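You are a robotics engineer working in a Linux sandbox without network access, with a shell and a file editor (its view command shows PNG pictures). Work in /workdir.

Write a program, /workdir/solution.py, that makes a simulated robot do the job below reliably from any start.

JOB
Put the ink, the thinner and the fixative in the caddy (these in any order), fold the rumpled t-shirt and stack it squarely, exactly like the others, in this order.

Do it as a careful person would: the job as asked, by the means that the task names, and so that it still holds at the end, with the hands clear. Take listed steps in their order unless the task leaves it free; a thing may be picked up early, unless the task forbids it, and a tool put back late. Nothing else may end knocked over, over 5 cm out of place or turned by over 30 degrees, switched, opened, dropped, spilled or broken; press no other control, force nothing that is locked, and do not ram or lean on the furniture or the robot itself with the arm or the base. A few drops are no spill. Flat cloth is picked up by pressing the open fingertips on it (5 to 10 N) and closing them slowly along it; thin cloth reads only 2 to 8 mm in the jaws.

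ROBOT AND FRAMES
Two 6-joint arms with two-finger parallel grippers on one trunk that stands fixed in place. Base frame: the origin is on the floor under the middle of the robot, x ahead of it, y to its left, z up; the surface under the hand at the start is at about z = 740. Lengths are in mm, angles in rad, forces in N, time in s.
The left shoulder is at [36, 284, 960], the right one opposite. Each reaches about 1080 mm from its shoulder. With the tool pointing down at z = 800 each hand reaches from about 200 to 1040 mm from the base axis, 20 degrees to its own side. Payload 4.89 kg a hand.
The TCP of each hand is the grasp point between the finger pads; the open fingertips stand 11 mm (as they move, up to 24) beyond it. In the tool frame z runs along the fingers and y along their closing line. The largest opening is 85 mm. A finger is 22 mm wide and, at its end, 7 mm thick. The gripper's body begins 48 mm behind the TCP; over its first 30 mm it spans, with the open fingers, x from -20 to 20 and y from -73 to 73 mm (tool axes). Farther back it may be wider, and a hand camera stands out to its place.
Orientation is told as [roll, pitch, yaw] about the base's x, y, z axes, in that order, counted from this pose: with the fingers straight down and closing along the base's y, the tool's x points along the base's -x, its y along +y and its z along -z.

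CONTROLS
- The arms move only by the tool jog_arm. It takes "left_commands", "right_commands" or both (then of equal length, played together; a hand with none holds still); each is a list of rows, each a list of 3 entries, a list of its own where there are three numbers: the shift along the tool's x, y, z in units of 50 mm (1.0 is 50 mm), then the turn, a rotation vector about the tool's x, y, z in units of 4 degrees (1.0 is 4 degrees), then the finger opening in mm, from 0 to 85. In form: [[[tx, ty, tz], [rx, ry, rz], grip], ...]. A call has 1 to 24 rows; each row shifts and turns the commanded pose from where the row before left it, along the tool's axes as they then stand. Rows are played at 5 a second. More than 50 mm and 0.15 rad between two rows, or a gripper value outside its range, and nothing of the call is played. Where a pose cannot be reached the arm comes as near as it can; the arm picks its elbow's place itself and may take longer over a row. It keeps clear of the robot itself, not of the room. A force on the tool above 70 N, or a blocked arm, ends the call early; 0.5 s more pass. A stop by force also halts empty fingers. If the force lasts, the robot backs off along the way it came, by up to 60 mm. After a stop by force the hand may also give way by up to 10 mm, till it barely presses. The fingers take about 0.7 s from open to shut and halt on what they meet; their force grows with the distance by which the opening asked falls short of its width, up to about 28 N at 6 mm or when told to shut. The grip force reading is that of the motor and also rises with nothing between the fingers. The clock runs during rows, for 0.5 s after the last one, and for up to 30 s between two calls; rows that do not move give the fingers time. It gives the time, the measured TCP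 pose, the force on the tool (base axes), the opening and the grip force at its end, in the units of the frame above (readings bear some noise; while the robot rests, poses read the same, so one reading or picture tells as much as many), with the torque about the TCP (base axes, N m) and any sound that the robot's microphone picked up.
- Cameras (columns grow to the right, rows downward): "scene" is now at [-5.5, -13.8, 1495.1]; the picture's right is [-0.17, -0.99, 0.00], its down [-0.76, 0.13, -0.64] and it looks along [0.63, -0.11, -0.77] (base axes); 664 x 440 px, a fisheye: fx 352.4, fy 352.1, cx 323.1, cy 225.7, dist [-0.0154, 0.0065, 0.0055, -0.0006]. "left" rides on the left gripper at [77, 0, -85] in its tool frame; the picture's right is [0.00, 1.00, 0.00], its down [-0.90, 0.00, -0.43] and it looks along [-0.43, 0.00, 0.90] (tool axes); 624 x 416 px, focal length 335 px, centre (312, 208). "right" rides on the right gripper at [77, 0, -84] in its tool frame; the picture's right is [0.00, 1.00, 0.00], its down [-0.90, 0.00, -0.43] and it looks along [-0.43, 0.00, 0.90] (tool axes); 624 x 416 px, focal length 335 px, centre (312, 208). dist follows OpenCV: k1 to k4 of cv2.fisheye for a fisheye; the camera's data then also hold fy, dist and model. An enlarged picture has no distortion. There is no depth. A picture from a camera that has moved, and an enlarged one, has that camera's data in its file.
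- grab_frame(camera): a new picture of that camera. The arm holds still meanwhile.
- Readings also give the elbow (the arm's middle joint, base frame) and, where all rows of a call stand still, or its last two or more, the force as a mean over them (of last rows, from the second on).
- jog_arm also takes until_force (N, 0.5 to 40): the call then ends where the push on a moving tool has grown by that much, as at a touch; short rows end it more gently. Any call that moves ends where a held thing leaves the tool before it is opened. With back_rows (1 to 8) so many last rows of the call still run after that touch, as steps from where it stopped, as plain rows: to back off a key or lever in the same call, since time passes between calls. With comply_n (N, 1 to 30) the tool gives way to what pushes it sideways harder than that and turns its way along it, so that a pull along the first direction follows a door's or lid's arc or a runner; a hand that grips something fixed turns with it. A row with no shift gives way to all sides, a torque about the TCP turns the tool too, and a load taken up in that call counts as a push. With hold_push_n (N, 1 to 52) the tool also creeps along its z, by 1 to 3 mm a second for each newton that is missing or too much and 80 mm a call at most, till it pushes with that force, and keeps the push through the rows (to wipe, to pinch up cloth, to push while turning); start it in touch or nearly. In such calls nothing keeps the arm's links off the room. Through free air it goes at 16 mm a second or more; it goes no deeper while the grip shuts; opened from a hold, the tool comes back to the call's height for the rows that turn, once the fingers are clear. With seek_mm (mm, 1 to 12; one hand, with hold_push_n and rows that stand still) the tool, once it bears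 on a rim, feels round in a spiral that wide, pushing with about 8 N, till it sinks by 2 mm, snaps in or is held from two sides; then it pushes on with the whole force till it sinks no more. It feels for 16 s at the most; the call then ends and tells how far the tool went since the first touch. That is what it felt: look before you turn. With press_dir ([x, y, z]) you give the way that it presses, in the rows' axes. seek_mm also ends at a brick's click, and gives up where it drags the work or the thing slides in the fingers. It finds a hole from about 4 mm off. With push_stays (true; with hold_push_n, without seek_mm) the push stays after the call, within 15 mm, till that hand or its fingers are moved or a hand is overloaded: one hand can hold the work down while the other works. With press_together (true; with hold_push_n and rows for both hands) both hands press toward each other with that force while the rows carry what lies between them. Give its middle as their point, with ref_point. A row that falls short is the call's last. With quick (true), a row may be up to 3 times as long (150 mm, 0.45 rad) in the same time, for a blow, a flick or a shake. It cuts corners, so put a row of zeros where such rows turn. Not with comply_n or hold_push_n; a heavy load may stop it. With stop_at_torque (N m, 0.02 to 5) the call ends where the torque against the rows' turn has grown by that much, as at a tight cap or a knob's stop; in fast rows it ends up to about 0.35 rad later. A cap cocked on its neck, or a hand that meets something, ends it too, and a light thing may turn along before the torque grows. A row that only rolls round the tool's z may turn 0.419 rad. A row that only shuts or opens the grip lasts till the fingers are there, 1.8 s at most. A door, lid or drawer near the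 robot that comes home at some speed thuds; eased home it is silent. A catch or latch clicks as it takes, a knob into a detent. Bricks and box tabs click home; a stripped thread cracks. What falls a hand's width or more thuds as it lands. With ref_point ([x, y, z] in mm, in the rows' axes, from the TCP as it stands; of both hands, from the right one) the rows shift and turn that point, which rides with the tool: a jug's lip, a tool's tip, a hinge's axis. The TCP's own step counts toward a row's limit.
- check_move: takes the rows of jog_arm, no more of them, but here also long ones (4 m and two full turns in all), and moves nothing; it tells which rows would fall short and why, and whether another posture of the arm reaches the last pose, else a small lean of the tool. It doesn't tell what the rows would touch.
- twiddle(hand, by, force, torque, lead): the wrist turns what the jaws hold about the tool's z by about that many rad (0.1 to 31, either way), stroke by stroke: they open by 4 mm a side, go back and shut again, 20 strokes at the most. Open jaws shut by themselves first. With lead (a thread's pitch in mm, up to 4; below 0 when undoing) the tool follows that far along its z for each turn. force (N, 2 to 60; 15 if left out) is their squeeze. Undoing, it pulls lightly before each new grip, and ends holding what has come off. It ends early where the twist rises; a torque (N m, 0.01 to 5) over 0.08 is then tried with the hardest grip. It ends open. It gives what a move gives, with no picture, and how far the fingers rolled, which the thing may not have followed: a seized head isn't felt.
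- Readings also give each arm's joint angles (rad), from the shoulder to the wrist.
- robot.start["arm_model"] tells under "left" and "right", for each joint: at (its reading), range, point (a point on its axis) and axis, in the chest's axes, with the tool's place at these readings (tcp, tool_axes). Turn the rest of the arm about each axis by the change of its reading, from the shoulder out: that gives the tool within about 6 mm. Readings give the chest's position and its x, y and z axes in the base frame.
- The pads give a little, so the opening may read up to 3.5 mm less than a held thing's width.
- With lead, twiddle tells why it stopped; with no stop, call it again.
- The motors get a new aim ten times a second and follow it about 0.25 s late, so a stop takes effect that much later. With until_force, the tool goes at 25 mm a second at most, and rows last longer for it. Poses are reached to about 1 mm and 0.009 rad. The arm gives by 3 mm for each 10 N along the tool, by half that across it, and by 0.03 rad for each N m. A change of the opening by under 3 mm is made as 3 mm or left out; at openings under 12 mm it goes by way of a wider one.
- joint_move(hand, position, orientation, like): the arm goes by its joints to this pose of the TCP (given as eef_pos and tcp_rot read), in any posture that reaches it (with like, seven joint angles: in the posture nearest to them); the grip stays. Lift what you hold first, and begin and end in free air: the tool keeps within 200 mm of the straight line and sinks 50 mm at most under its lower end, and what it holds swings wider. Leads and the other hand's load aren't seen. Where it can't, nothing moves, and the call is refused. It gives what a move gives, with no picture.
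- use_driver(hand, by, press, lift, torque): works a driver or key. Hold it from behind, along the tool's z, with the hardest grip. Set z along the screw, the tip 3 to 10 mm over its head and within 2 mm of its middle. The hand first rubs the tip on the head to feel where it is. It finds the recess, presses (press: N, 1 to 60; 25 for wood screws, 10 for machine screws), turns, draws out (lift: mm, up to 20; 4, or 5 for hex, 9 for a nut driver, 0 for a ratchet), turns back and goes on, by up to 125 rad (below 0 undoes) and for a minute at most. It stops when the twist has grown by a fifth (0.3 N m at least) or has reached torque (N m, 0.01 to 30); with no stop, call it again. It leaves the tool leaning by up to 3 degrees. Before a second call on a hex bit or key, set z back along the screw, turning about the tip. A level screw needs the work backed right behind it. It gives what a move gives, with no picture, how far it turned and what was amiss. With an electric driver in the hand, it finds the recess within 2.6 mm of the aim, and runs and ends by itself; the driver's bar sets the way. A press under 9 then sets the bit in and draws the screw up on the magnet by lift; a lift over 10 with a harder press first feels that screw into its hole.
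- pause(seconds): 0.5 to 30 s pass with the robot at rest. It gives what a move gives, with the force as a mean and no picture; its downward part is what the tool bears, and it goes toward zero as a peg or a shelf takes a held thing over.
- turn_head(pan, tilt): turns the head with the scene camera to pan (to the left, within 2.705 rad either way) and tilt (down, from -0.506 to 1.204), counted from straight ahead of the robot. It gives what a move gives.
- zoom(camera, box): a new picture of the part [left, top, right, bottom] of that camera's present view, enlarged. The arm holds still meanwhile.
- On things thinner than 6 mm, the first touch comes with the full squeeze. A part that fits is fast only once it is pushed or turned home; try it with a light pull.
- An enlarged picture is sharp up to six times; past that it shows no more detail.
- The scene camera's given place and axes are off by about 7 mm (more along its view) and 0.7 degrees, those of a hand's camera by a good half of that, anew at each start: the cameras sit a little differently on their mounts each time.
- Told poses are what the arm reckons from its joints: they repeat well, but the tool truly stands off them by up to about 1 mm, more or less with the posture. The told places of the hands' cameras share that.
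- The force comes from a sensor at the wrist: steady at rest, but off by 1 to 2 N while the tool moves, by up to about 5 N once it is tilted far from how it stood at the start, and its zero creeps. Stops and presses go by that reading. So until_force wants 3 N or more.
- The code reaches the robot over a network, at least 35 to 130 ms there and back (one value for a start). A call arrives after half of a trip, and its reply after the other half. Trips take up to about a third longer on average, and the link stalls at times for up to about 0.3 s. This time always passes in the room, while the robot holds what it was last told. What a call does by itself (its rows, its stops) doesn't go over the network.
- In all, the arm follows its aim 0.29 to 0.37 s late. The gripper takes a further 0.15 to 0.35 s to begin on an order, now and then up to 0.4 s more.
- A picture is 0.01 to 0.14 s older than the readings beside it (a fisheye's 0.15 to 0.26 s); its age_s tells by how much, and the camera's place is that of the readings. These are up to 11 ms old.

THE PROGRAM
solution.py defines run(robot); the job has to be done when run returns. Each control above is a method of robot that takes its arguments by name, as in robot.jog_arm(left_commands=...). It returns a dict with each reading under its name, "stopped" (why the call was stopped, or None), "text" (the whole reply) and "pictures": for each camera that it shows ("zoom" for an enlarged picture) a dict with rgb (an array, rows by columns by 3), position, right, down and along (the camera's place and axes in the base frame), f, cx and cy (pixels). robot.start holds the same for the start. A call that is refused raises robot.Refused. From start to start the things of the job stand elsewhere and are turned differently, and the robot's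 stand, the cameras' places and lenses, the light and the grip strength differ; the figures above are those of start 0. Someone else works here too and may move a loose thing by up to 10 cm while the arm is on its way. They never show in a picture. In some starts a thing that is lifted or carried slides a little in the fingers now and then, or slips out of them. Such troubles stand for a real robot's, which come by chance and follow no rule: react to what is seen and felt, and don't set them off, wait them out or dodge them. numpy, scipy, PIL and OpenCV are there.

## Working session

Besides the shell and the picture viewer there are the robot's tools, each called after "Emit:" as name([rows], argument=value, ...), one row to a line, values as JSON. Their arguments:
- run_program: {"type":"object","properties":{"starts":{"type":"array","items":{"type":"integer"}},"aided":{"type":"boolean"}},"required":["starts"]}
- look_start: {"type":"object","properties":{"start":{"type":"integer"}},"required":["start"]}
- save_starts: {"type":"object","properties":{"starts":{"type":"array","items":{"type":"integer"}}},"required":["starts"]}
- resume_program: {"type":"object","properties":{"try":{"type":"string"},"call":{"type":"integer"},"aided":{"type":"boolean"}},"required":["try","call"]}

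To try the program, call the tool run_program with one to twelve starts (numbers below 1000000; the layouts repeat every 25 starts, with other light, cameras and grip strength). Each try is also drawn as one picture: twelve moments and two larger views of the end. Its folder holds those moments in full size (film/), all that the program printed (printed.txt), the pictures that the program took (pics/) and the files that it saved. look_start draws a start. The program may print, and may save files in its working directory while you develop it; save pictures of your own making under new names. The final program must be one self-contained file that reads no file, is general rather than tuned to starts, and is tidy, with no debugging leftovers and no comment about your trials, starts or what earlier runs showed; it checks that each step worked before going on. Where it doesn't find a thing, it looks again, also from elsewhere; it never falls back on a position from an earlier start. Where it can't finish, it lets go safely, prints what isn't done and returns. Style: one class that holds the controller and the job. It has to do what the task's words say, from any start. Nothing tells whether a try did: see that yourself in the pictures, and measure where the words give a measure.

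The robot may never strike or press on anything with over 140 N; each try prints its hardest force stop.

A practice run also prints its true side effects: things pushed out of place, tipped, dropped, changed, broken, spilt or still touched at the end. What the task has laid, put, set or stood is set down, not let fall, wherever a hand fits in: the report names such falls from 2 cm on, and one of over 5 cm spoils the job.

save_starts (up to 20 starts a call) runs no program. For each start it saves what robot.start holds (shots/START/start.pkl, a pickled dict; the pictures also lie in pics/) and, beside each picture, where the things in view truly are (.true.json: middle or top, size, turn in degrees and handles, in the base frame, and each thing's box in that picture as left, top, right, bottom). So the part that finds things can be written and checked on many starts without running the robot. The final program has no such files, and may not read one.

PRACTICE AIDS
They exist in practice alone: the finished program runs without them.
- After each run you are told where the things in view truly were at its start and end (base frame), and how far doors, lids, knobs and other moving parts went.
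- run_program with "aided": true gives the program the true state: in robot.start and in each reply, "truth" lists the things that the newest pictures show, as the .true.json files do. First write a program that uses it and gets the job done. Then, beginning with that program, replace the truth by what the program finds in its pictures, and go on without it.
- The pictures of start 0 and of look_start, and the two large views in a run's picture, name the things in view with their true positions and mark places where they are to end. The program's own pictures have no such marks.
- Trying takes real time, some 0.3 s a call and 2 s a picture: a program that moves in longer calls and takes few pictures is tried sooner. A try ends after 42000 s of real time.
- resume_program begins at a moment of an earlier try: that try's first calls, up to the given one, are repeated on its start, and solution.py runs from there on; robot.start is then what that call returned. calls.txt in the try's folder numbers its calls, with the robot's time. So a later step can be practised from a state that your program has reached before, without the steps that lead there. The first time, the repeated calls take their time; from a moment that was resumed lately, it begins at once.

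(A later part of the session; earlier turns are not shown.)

```bash
cd /workdir && cat tools/ends2.py; echo ------; cat tools/packs.py; echo ------; cat tools/nolog.py; echo -----; cat /tmp/p477.py; echo ----; cat tools/vt.py; ls runs/026_start477 runs/026_start477/pics | head -120
```

```text
"""ends2.py PRE OUT starts: pile before / last hand view / last head view"""
import sys; exec(open('/workdir/tools/nolog.py').read())
pre,out=sys.argv[1:3]; ims=[]
def fine(j,P,fr,z,s=1.0):
    a,b=np.arange(165,-165,-s),np.arange(150,-150,-s)
    Q=place(fr,a[:,None,None],b[None,:,None]); Q=np.dstack([Q,np.full(Q.shape[:2],z)]); im=np.zeros(Q.shape,np.float32); best=np.full(Q.shape[:2],1e9)
    for p in P:
        c,r,_=j.project(p,Q); ok=cv2.remap(p['free'],c,r,cv2.INTER_NEAREST)>0; ok|=p.get('model')=='fisheye'; d=np.where(ok,length(Q[...,:2]-p['position'][:2]),1e9); t=d<best; im[t]=cv2.remap(np.float32(p['rgb']),c,r,cv2.INTER_CUBIC)[t]; best=np.minimum(best,d)
    im=u8(im*215/np.percentile(im,95)); cv2.rectangle(im,(int((150-94.5)/s),int((165-114.5)/s)),(int((150+94.5)/s),int((165+114.5)/s)),(0,255,0)); return im
for st in sys.argv[3:]:
    run=f'{pre}_start{st}'; j,G,k=setup2(run); fr=j.pile[0]
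    W=[i for i,g in enumerate(G) if g['kind']=='wide' and len(g['f'])==2 and length(np.array(json.load(open(g['f'][1][:-4]+'.json'))['position'][:2])-fr[0])<120]; i=W[-1]
    P=[getpic(j,f) for f in G[i]['f']]; j.survey=lambda *a:P; fault=j.stack_fault()
    held=[g for g in G[W[-2]:i] if g['kind']=='scene']; off=[j.collar_offset(getpic(j,held[0]['f'][0]),getpic(j,g['f'][0])) for g in held[1:]]
    print(st,'t',G[i]['t'],'fault %.0f'%fault,'offsets',[o and tuple(np.round(o).astype(int).tolist()) for o in off])
    last=[g for g in G[i:] if g['kind']=='scene']
    for im in (fine(j,P,fr,798),fine(j,[getpic(j,(last or held)[0]['f'][0])],fr,798)): cv2.putText(im,st,(3,14),0,.5,(255,255,0)); ims.append(im)
sheet(out,ims,6)
------
"""packs.py PRE OUT scale starts: last strip and packet before stacking (no logs needed)"""
import sys; A_=sys.argv; exec(open('/workdir/tools/nolog.py').read())
def rect(j,P,fr,a0,a1,b,z,s):
    A,B=np.arange(a1,a0,-s),np.arange(b,-b,-s); Q=place(fr,A[:,None,None],B[None,:,None]); Q=np.dstack([Q,np.full(Q.shape[:2],z)]); im=np.zeros(Q.shape,np.float32); best=np.full(Q.shape[:2],1e9)
    for p in P:
        c,r,_=j.project(p,Q); ok=cv2.remap(p['free'],c,r,cv2.INTER_NEAREST)>0; d=np.where(ok,length(Q[...,:2]-p['position'][:2]),1e9); t=d<best; im[t]=cv2.remap(np.float32(p['rgb']),c,r,cv2.INTER_CUBIC)[t]; best=np.minimum(best,d)
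    return u8(im*215/np.percentile(im,95))
def packet(run):
    j,G,k=setup2(run); fr=j.pile[0]; near=lambda g:length(np.array(json.load(open(g['f'][1][:-4]+'.json'))['position'][:2])-fr[0])<120
    W=[i for i,g in enumerate(G) if g['kind']=='wide' and len(g['f'])==2 and near(g) and i+1<len(G) and G[i+1]['kind']=='scene' and G[i-1]['kind']=='wide' and i>k+2]
    out=[]
    for i in W:
        S=[getpic(j,f) for f in G[i-2]['f']]; P=[getpic(j,f) for f in G[i-1]['f']]
        j.find_cloth(S,750); (c,ax),h=j.rectangle(j.cloth)
        j2=j.cloth; j.find_cloth(P,756); ax=ax if (c-j.cloth_centre)@ax>0 else -ax; pk=j.cloth; j.cloth=j2
        f=j.centred((c,ax),90,50); j.find_cloth(P,756); out.append((j,S,P,f,pk,j2))
    return out
if __name__=='__main__':
    ims=[]; s=float(A_[3])
    for st in A_[4:]:
        for j,S,P,f,pk,strip in packet(f'{A_[1]}_start{st}'):
            im=np.vstack([rect(j,S,f,-20,470,135,750,s),rect(j,P,f,-50,250,135,760,s)]); y=int((490+250)/s); cv2.line(im,(0,y),(im.shape[1],y),(0,255,0)); cv2.putText(im,st,(3,14),0,.5,(255,255,0)); ims.append(im)
            al,ac=local(f,pk); print(st,'from',al.min().round(),'to',al.max().round(),'across',ac.min().round(),ac.max().round())
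    sheet(A_[2],ims,min(len(ims),int(1900/ims[0].shape[1])))
------
"""helpers for runs without log.txt"""
exec(open('/workdir/tools/vt.py').read())
def pics(run):
    F=[f for f in sorted(glob.glob(f'/workdir/runs/{run}/pics/*.png')) if '/000_' not in f]
    C=[l.split() for l in open(f'/workdir/runs/{run}/calls.txt') if 'grab_frame' in l]
    assert len(F)==len(C),(len(F),len(C))
    return [(int(c[0]),float(c[1]),f.split('_')[-1][:-4],f) for c,f in zip(C,F)]
def groups(run):
    G=[]
    for n,t,cam,f in pics(run):
        z=json.load(open(f[:-4]+'.json'))['position'][2]
        kind='scene' if cam=='scene' else 'wide' if z>1175 else 'caddy' if z>1120 else 'bottle'
        if G and kind=='wide'==G[-1]['kind'] and n-G[-1]['n']<=2 and cam==G[-1]['cam'] and t-G[-1]['t']<3.6: G[-1]['f'].append(f); G[-1].update(n=n,t=t)
        else: G.append(dict(n=n,t=t,cam=cam,kind=kind,f=[f]))
    return G
def setup2(run):
    st=int(run.split('start')[1]); j=Job(R(load(st%25))); G=groups(run); p=[getpic(j,G[0]['f'][0])]; pile=j.find_pile(p,TABLE+35)
    j.boxes['pile']=pile[0],pile[1]+8,TABLE+45; j.find_table(p); j.boxes.update(j.find_caddy(p))
    for i,g in enumerate(G):
        if g['kind']=='caddy':
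            c=j.find_caddy([getpic(j,g['f'][0])]); c and j.boxes.update(c)
        if g['kind']=='wide' and len(g['f'])==2:
            P=[getpic(j,f) for f in g['f']]; j.pile=pile=j.find_pile(P,777); j.boxes['pile']=pile[0],pile[1]+8,TABLE+45; j.find_table(P); return j,G,i
-----
__name__='x'; exec(open('/workdir/tools/packs.py').read())
j,G,k=setup2('026_start477'); g={x['n']:x for x in G}
S=[getpic(j,f) for f in g[153]['f']]; P=[getpic(j,f) for f in g[170]['f'][:2]]
j.find_cloth(S,750); (c,ax),h=j.rectangle(j.cloth); ax=ax if ax[0]>0 else -ax; f=j.centred((c,ax),90,50); print(f, j.end_corners(f,12,20))
j.find_cloth(P,756); al,ac=local(f,j.cloth); print(al.min(),al.max(),ac.min(),ac.max())
E_=[getpic(j,x) for x in g[197]['f']]
sheet('a',[rect(j,[getpic(j,x) for x in g[140]['f']],f,-50,520,150,750,1),rect(j,S,f,-50,520,150,750,1),rect(j,P,f,-50,250,150,760,.55),rect(j,E_[:1],j.pile[0],-150,150,150,790,.55)],4)
----
"""offline harness: builds Job from src and feeds it stored pictures"""
import sys,glob,json,time,numpy as np,cv2
sys.path.insert(0,'/workdir/tools'); from cam import load,loadpic
np.set_printoptions(suppress=True,precision=1,linewidth=200)
exec(''.join(open(f).read() for f in sorted(glob.glob('/workdir/src/[0-9]*.py'))))
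class R:
    class Refused(Exception): pass
    def __init__(s,start): s.start=start; s.next=None
    def grab_frame(s,camera): return {'pictures':{camera:s.next or s.start['pictures'][camera]}}
def truth(i):
    T=json.load(open(f'/workdir/shots/{i}/pics/000_scene.true.json'))['things']; d={}
    for o in sorted([o for o in T if 'centre' in o],key=lambda o:o['centre'][2]): d[o['name']]=o
    return d
def px(p): return (int((p[1]-GRID[0,0,1])/CELL),int((p[0]-GRID[0,0,0])/CELL))
def poly(im,P,c,closed=True): cv2.polylines(im,[np.int32([px(p) for p in P])],closed,c,1)
def boxpts(b): return [place(b[0],a*b[1][0],c*b[1][1]) for a,c in((1,1),(1,-1),(-1,-1),(-1,1))]
def crop(im,x0,x1,y0,y1,s=1,tag=''):
    a,b=px((x0,y0)),px((x1,y1)); im=cv2.copyMakeBorder(im,200,200,200,200,0); im=np.ascontiguousarray(im[a[1]+200:b[1]+200,a[0]+200:b[0]+200][::-1,::-1])
    im=cv2.resize(im,None,fx=s,fy=s,interpolation=cv2.INTER_AREA if s<1 else cv2.INTER_LINEAR); cv2.putText(im,str(tag),(3,12),0,.45,(255,255,0)); return im
def sheet(name,ims,cols):
    h=max(i.shape[0] for i in ims); w=max(i.shape[1] for i in ims); ims=[cv2.copyMakeBorder(i,0,h-i.shape[0],0,w-i.shape[1],0) for i in ims]
    while len(ims)%cols: ims.append(np.zeros_like(ims[0]))
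    cv2.imwrite(f'/workdir/view/{name}.png',np.vstack([np.hstack(ims[i:i+cols]) for i in range(0,len(ims),cols)])[:,:,::-1])
u8=lambda v:np.ascontiguousarray(np.uint8(np.clip(v,0,255)))
import re
def runpics(run,pat):
    """(call no, file) of the pictures whose log line matches"""
    L=[l for l in open(f'/workdir/runs/{run}/log.txt') if ' PIC ' in l]; F=[f for f in sorted(glob.glob(f'/workdir/runs/{run}/pics/*.png')) if '/000_' not in f]
    return [(int(l.split()[0]),f) for l,f in zip(L,F) if re.search(pat,l)]
def getpic(j,f,op=60):
    cam=f.split('_')[-1][:-4]; j.robot.next=loadpic(f); j.opening[cam]=op; j.where=lambda h:REST[h]
    return j.picture(cam)
def setup(run):
    st=int(run.split('start')[1]); j=Job(R(load(st%25))); p=[getpic(j,runpics(run,'overview')[0][1])]; pile=j.find_pile(p,TABLE+35)
    j.boxes['pile']=pile[0],pile[1]+8,TABLE+45; j.find_table(p); j.boxes.update(j.find_caddy(p)); j.table0=j.table
    L=looks(run,'pile')
    if L:
        P=[getpic(j,f) for f in L[0][1]]; j.pile=pile=j.find_pile(P,777); j.boxes['pile']=pile[0],pile[1]+8,TABLE+45; j.find_table(P)
    C=runpics(run,'measure_caddy')[-2:]; c=C and j.find_caddy([getpic(j,f) for n,f in C])
    if c: j.boxes.update(c)
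    return j,truth(st%25)
def looks(run,what='cloth'):
    """[(call no, files)] of the hand-camera picture groups that find_cloth (or find_pile) got"""
    F=[f for f in sorted(glob.glob(f'/workdir/runs/{run}/pics/*.png')) if '/000_' not in f]; k=0; cur=[]; out=[]; n=0
    for l in open(f'/workdir/runs/{run}/log.txt'):
        if ' PIC ' in l:
            if 'survey' in l: cur.append(F[k]); n=int(l.split()[0])
            else: cur=[]
            k+=1
        elif l.startswith('   '):
            if l.startswith('   '+what+' ') and cur: out.append((n,cur))
            cur=[]
    return out
runs/026_start477:
calls.txt
film
film.png
pics
printed.txt
solution.py

runs/026_start477/pics:
000_left.json
000_left.png
000_right.json
000_right.png
000_scene.json
000_scene.png
003_scene.json
003_scene.png
005_right.json
005_right.png
008_right.json
008_right.png
023_scene.json
023_scene.png
025_right.json
025_right.png
028_right.json
028_right.png
043_scene.json
043_scene.png
045_right.json
045_right.png
048_right.json
048_right.png
063_scene.json
063_scene.png
065_right.json
065_right.png
068_left.json
068_left.png
070_left.json
070_left.png
074_scene.json
074_scene.png
076_right.json
076_right.png
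078_right.json
078_right.png
089_right.json
089_right.png
092_right.json
092_right.png
094_right.json
094_right.png
114_left.json
114_left.png
116_left.json
116_left.png
118_left.json
118_left.png
135_left.json
135_left.png
137_left.json
137_left.png
139_left.json
139_left.png
149_left.json
149_left.png
152_left.json
152_left.png
154_left.json
154_left.png
164_left.json
164_left.png
166_left.json
166_left.png
168_left.json
168_left.png
178_left.json
178_left.png
180_left.json
180_left.png
182_left.json
182_left.png
195_left.json
195_left.png
197_left.json
197_left.png
199_left.json
199_left.png
201_left.json
201_left.png
204_scene.json
204_scene.png
213_scene.json
213_scene.png
215_scene.json
215_scene.png
218_scene.json
218_scene.png
220_scene.json
220_scene.png
227_left.json
227_left.png
229_left.json
229_left.png
232_scene.json
232_scene.png
234_right.json
234_right.png
```

```bash
cd /workdir && time python3 tools/ends2.py 026 a 475 476 477 478 479 480 481 482 483 484 485 486 && time python3 tools/packs.py 026 b 1.0 475 476 477 478 479 480 481 482 483 484 485 486
```

```text
475 t 344.5 fault 13 offsets [(9, -2), (1, 0)]
476 t 345.9 fault 12 offsets [(1, -16), (-2, 0)]
477 t 372.9 fault 18 offsets [(-25, -22), None, (-24, -16), None, (0, -2)]
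478 t 303.5 fault 8 offsets [(1, -10)]
479 t 331.6 fault 12 offsets [(6, -2)]
480 t 366.2 fault 4 offsets [(-6, -8)]
481 t 330.8 fault 4 offsets [(-9, -18), (-3, -2)]
482 t 341.0 fault 13 offsets [(10, 1), (-2, 1)]
483 t 329.5 fault 16 offsets [(-10, 25), (0, 6)]
484 t 319.2 fault 12 offsets [(12, 9), (1, 8)]
485 t 330.7 fault 13 offsets [(4, -22), (0, 3)]
486 t 371.3 fault 7 offsets [(-7, -16), (-3, -2)]
475 from 13.0 to 235.0 across -98.0 93.0
476 from 4.0 to 227.0 across -101.0 90.0
478 from 12.0 to 227.0 across -97.0 97.0
479 from 10.0 to 230.0 across -99.0 96.0
480 from 0.0 to 223.0 across -97.0 93.0
481 from -7.0 to 223.0 across -96.0 93.0
482 from 15.0 to 236.0 across -97.0 101.0
483 from 2.0 to 237.0 across -106.0 98.0
484 from 10.0 to 227.0 across -98.0 94.0
485 from 12.0 to 230.0 across -96.0 89.0
486 from 3.0 to 221.0 across -89.0 91.0
real	0m24.522s
user	0m23.712s
sys	0m1.751s

real	0m27.271s
user	0m26.709s
sys	0m1.750s
```

View /workdir/view/a.png

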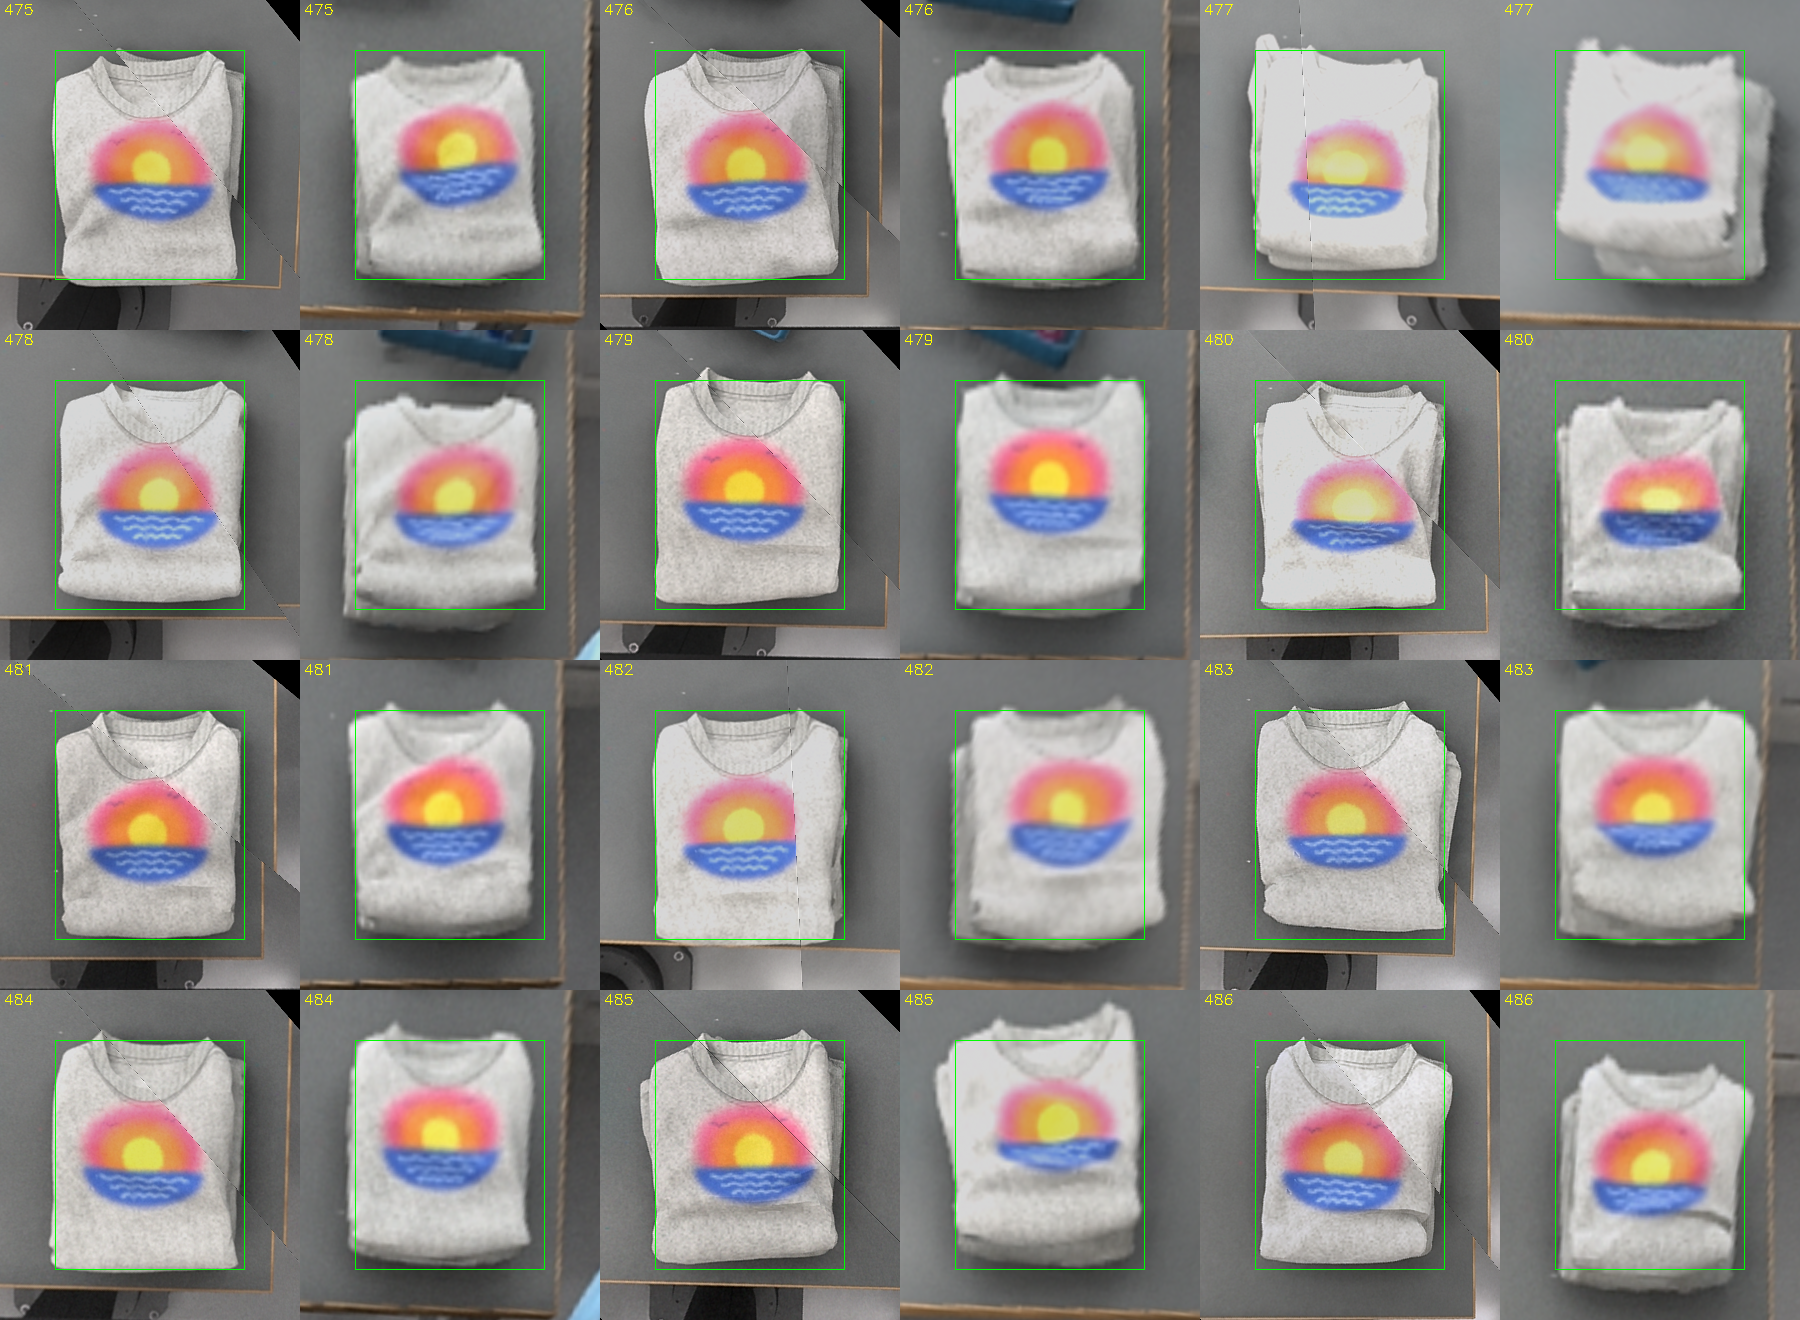

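View /workdir/view/b.png

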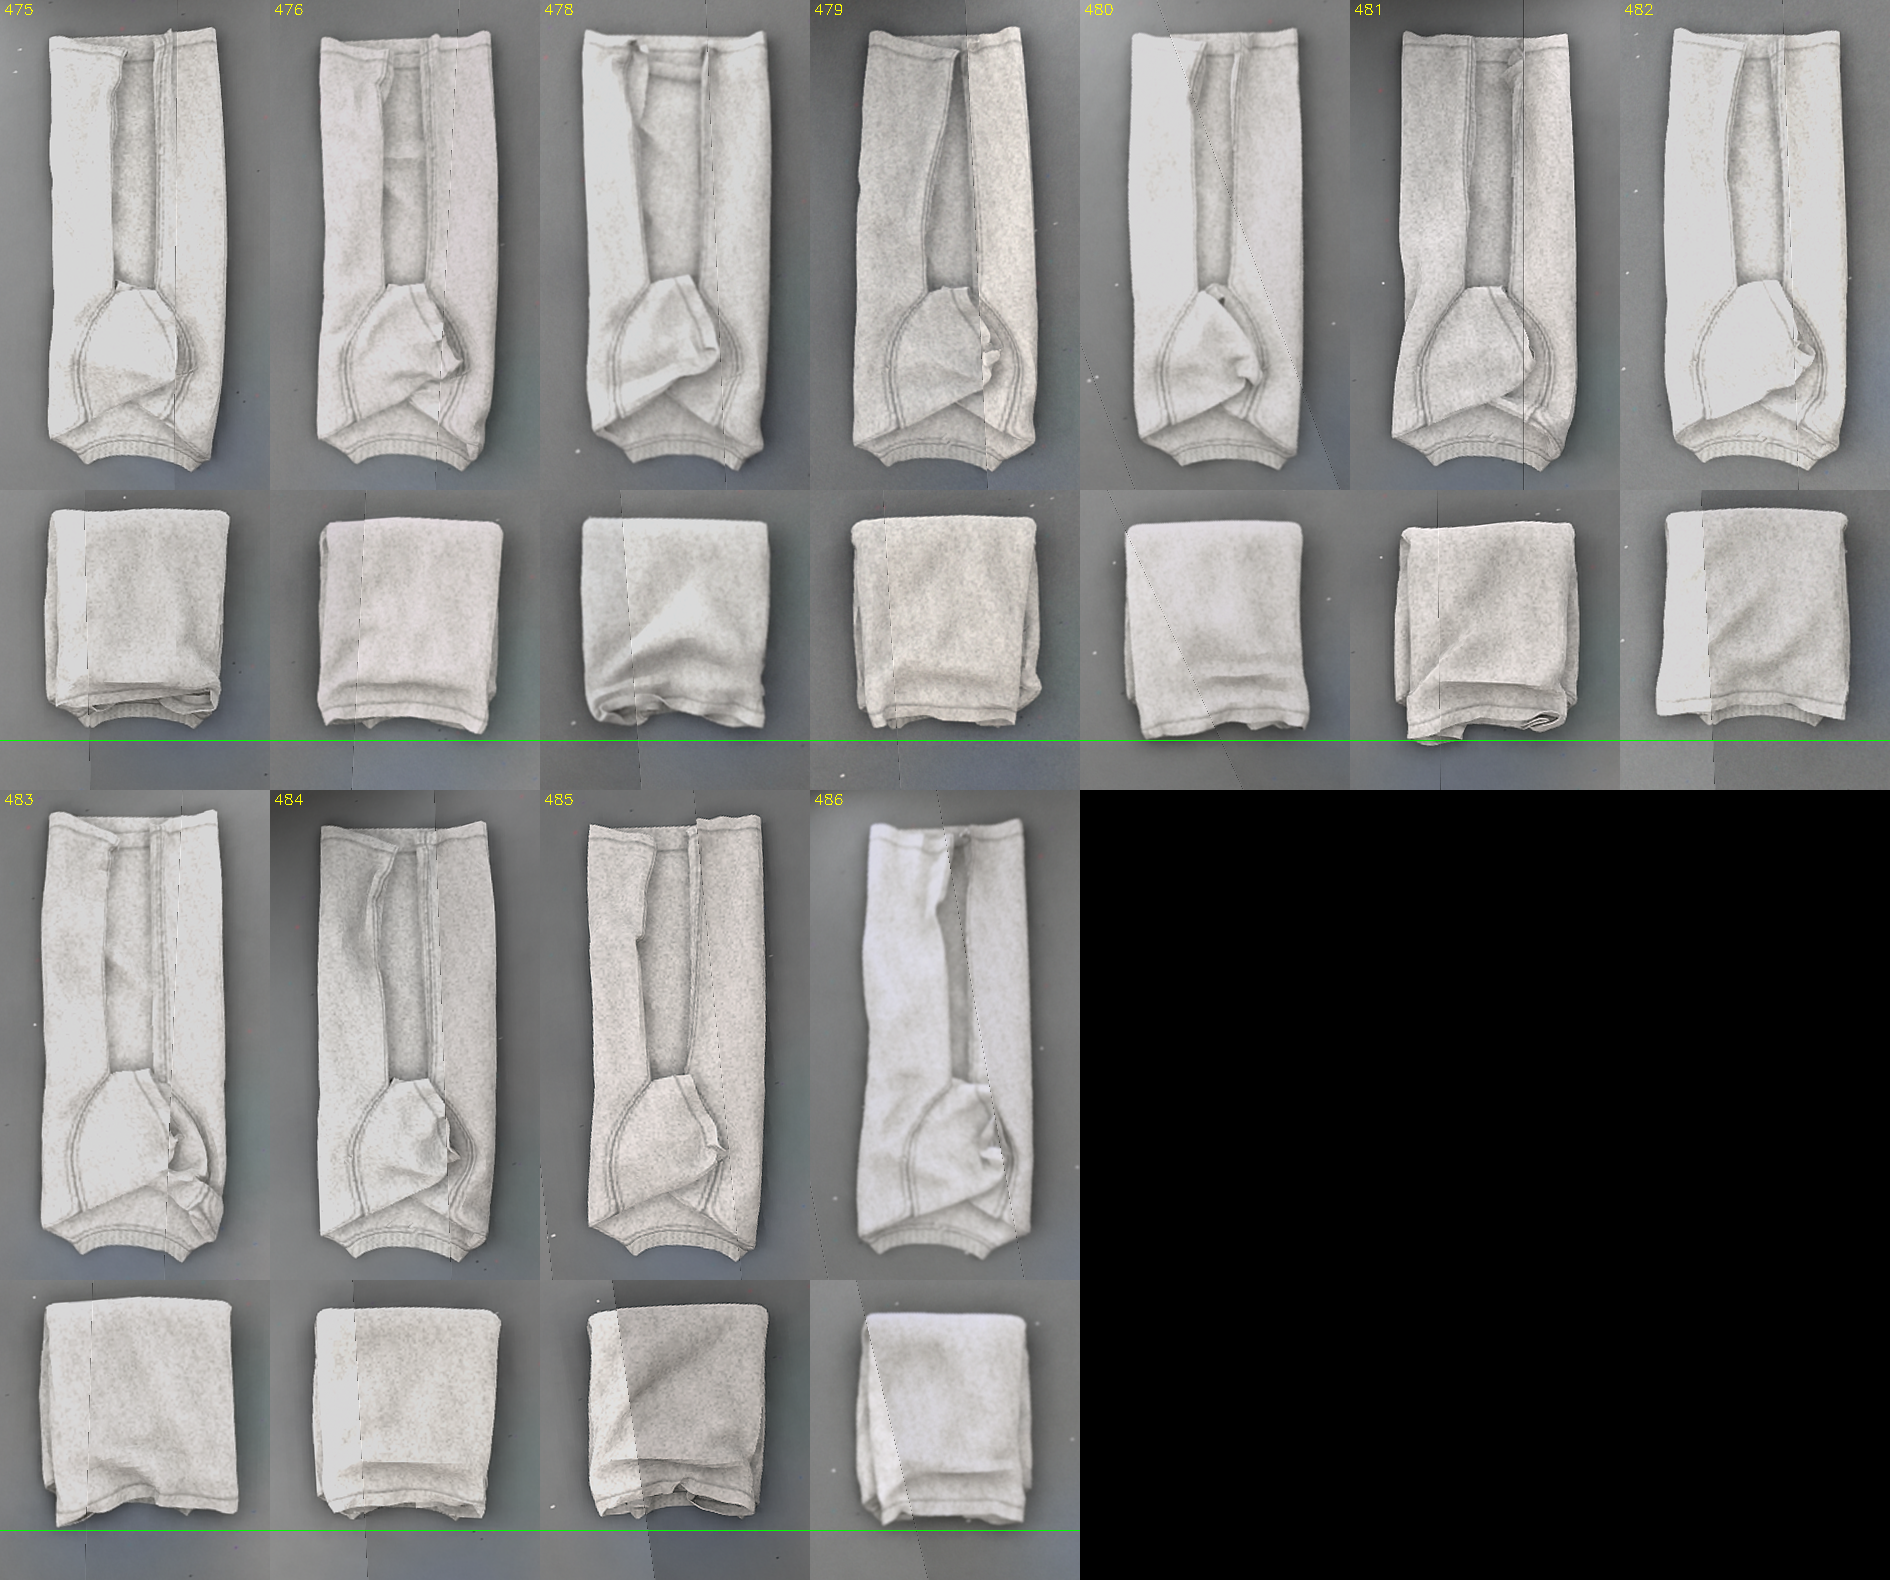

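```bash
cd /workdir && sed -n 178,232p runs/026_start477/calls.txt | cut -c1-260
```

```text
178 340.2 s jog_arm
179 345.3 s jog_arm
180 349.4 s jog_arm
181 349.5 s grab_frame
182 351.2 s jog_arm
183 351.3 s grab_frame
184 353.1 s jog_arm
185 358.6 s jog_arm
186 358.7 s grab_frame
187 360.3 s jog_arm
188 360.4 s grab_frame
189 362.0 s jog_arm
190 363.5 s jog_arm
191 365.1 s jog_arm
192 366.5 s jog_arm
193 367.6 s jog_arm
194 371.2 s jog_arm
195 371.2 s grab_frame
196 372.8 s jog_arm
197 372.9 s grab_frame
198 376.7 s jog_arm
199 377.7 s turn_head
200 377.8 s grab_frame
201 380.7 s jog_arm
202 380.8 s grab_frame
203 383.6 s jog_arm
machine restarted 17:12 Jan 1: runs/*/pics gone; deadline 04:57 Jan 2
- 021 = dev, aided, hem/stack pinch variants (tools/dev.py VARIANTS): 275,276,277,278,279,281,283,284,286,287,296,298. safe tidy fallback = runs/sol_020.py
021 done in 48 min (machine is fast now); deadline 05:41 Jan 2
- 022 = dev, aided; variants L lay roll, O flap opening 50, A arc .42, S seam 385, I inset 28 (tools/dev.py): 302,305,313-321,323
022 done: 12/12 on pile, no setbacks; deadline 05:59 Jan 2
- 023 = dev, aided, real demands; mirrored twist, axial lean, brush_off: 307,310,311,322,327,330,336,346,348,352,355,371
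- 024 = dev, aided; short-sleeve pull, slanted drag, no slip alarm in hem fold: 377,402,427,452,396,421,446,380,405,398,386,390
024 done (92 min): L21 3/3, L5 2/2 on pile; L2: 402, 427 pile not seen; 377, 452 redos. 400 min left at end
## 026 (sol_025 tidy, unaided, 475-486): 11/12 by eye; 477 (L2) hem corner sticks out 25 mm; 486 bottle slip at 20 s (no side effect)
```

```bash
cd /workdir && ls -d runs/02[0-6]_* | tr '\n' ' '; ls runs | grep -E 'start[0-9]*(02|27|52|77|21|46|71|96|23|48|73|98)$' | tr '\n' ' '; cat tools/simall.sh; ls tools
```

```text
runs/020_start250 runs/020_start252 runs/020_start253 runs/020_start255 runs/020_start257 runs/020_start260 runs/020_start263 runs/020_start265 runs/020_start270 runs/020_start271 runs/020_start272 runs/020_start274 runs/021_start275 runs/021_start276 runs/021_start277 runs/021_start278 runs/021_start279 runs/021_start281 runs/021_start283 runs/021_start284 runs/021_start286 runs/021_start287 runs/021_start296 runs/021_start298 runs/022_start302 runs/022_start305 runs/022_start313 runs/022_start314 runs/022_start315 runs/022_start316 runs/022_start317 runs/022_start318 runs/022_start319 runs/022_start320 runs/022_start321 runs/022_start323 runs/023_start307 runs/023_start310 runs/023_start311 runs/023_start322 runs/023_start327 runs/023_start330 runs/023_start336 runs/023_start346 runs/023_start348 runs/023_start352 runs/023_start355 runs/023_start371 runs/024_start377 runs/024_start380 runs/024_start386 runs/024_start390 runs/024_start396 runs/024_start398 runs/024_start402 runs/024_start405 runs/024_start421 runs/024_start427 runs/024_start446 runs/024_start452 runs/026_start475 runs/026_start476 runs/026_start477 runs/026_start478 runs/026_start479 runs/026_start480 runs/026_start481 runs/026_start482 runs/026_start483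 runs/026_start484 runs/026_start485 runs/026_start486 009_start27 010_start52 010_start73 011_start98 014_start121 014_start123 015_start127 015_start148 016_start152 016_start171 016_start173 017_start177 017_start196 017_start198 018_start221 019_start227 019_start248 020_start252 020_start271 021_start277 021_start296 021_start298 022_start302 022_start321 022_start323 023_start327 023_start346 023_start348 023_start352 023_start371 024_start377 024_start396 024_start398 024_start402 024_start421 024_start427 024_start446 024_start452 026_start477 export OMP_NUM_THREADS=1 OPENBLAS_NUM_THREADS=1; cd /workdir
python3 tools/sim.py $(seq 0 12) > /tmp/simA.txt 2>&1 & python3 tools/sim.py $(seq 13 24) > /tmp/simB.txt 2>&1; wait; cat /tmp/simA.txt /tmp/simB.txt | sed 's/array//g' | cut -c1-260
build.sh
cam.py
collar.py
dev.py
ends.py
ends2.py
fake.py
fault.py
feas.py
final.py
folds.py
fs.py
heights.py
hems.py
landing.py
lay.py
looks.py
maps.py
mapsall.sh
mont.py
nolog.py
packs.py
probe.py
relief.py
sheet.py
show.py
side.py
sig.py
sim.py
simall.sh
simdev.py
stages.py
story.py
sun.py
tops.py
trail.py
vt.py
```

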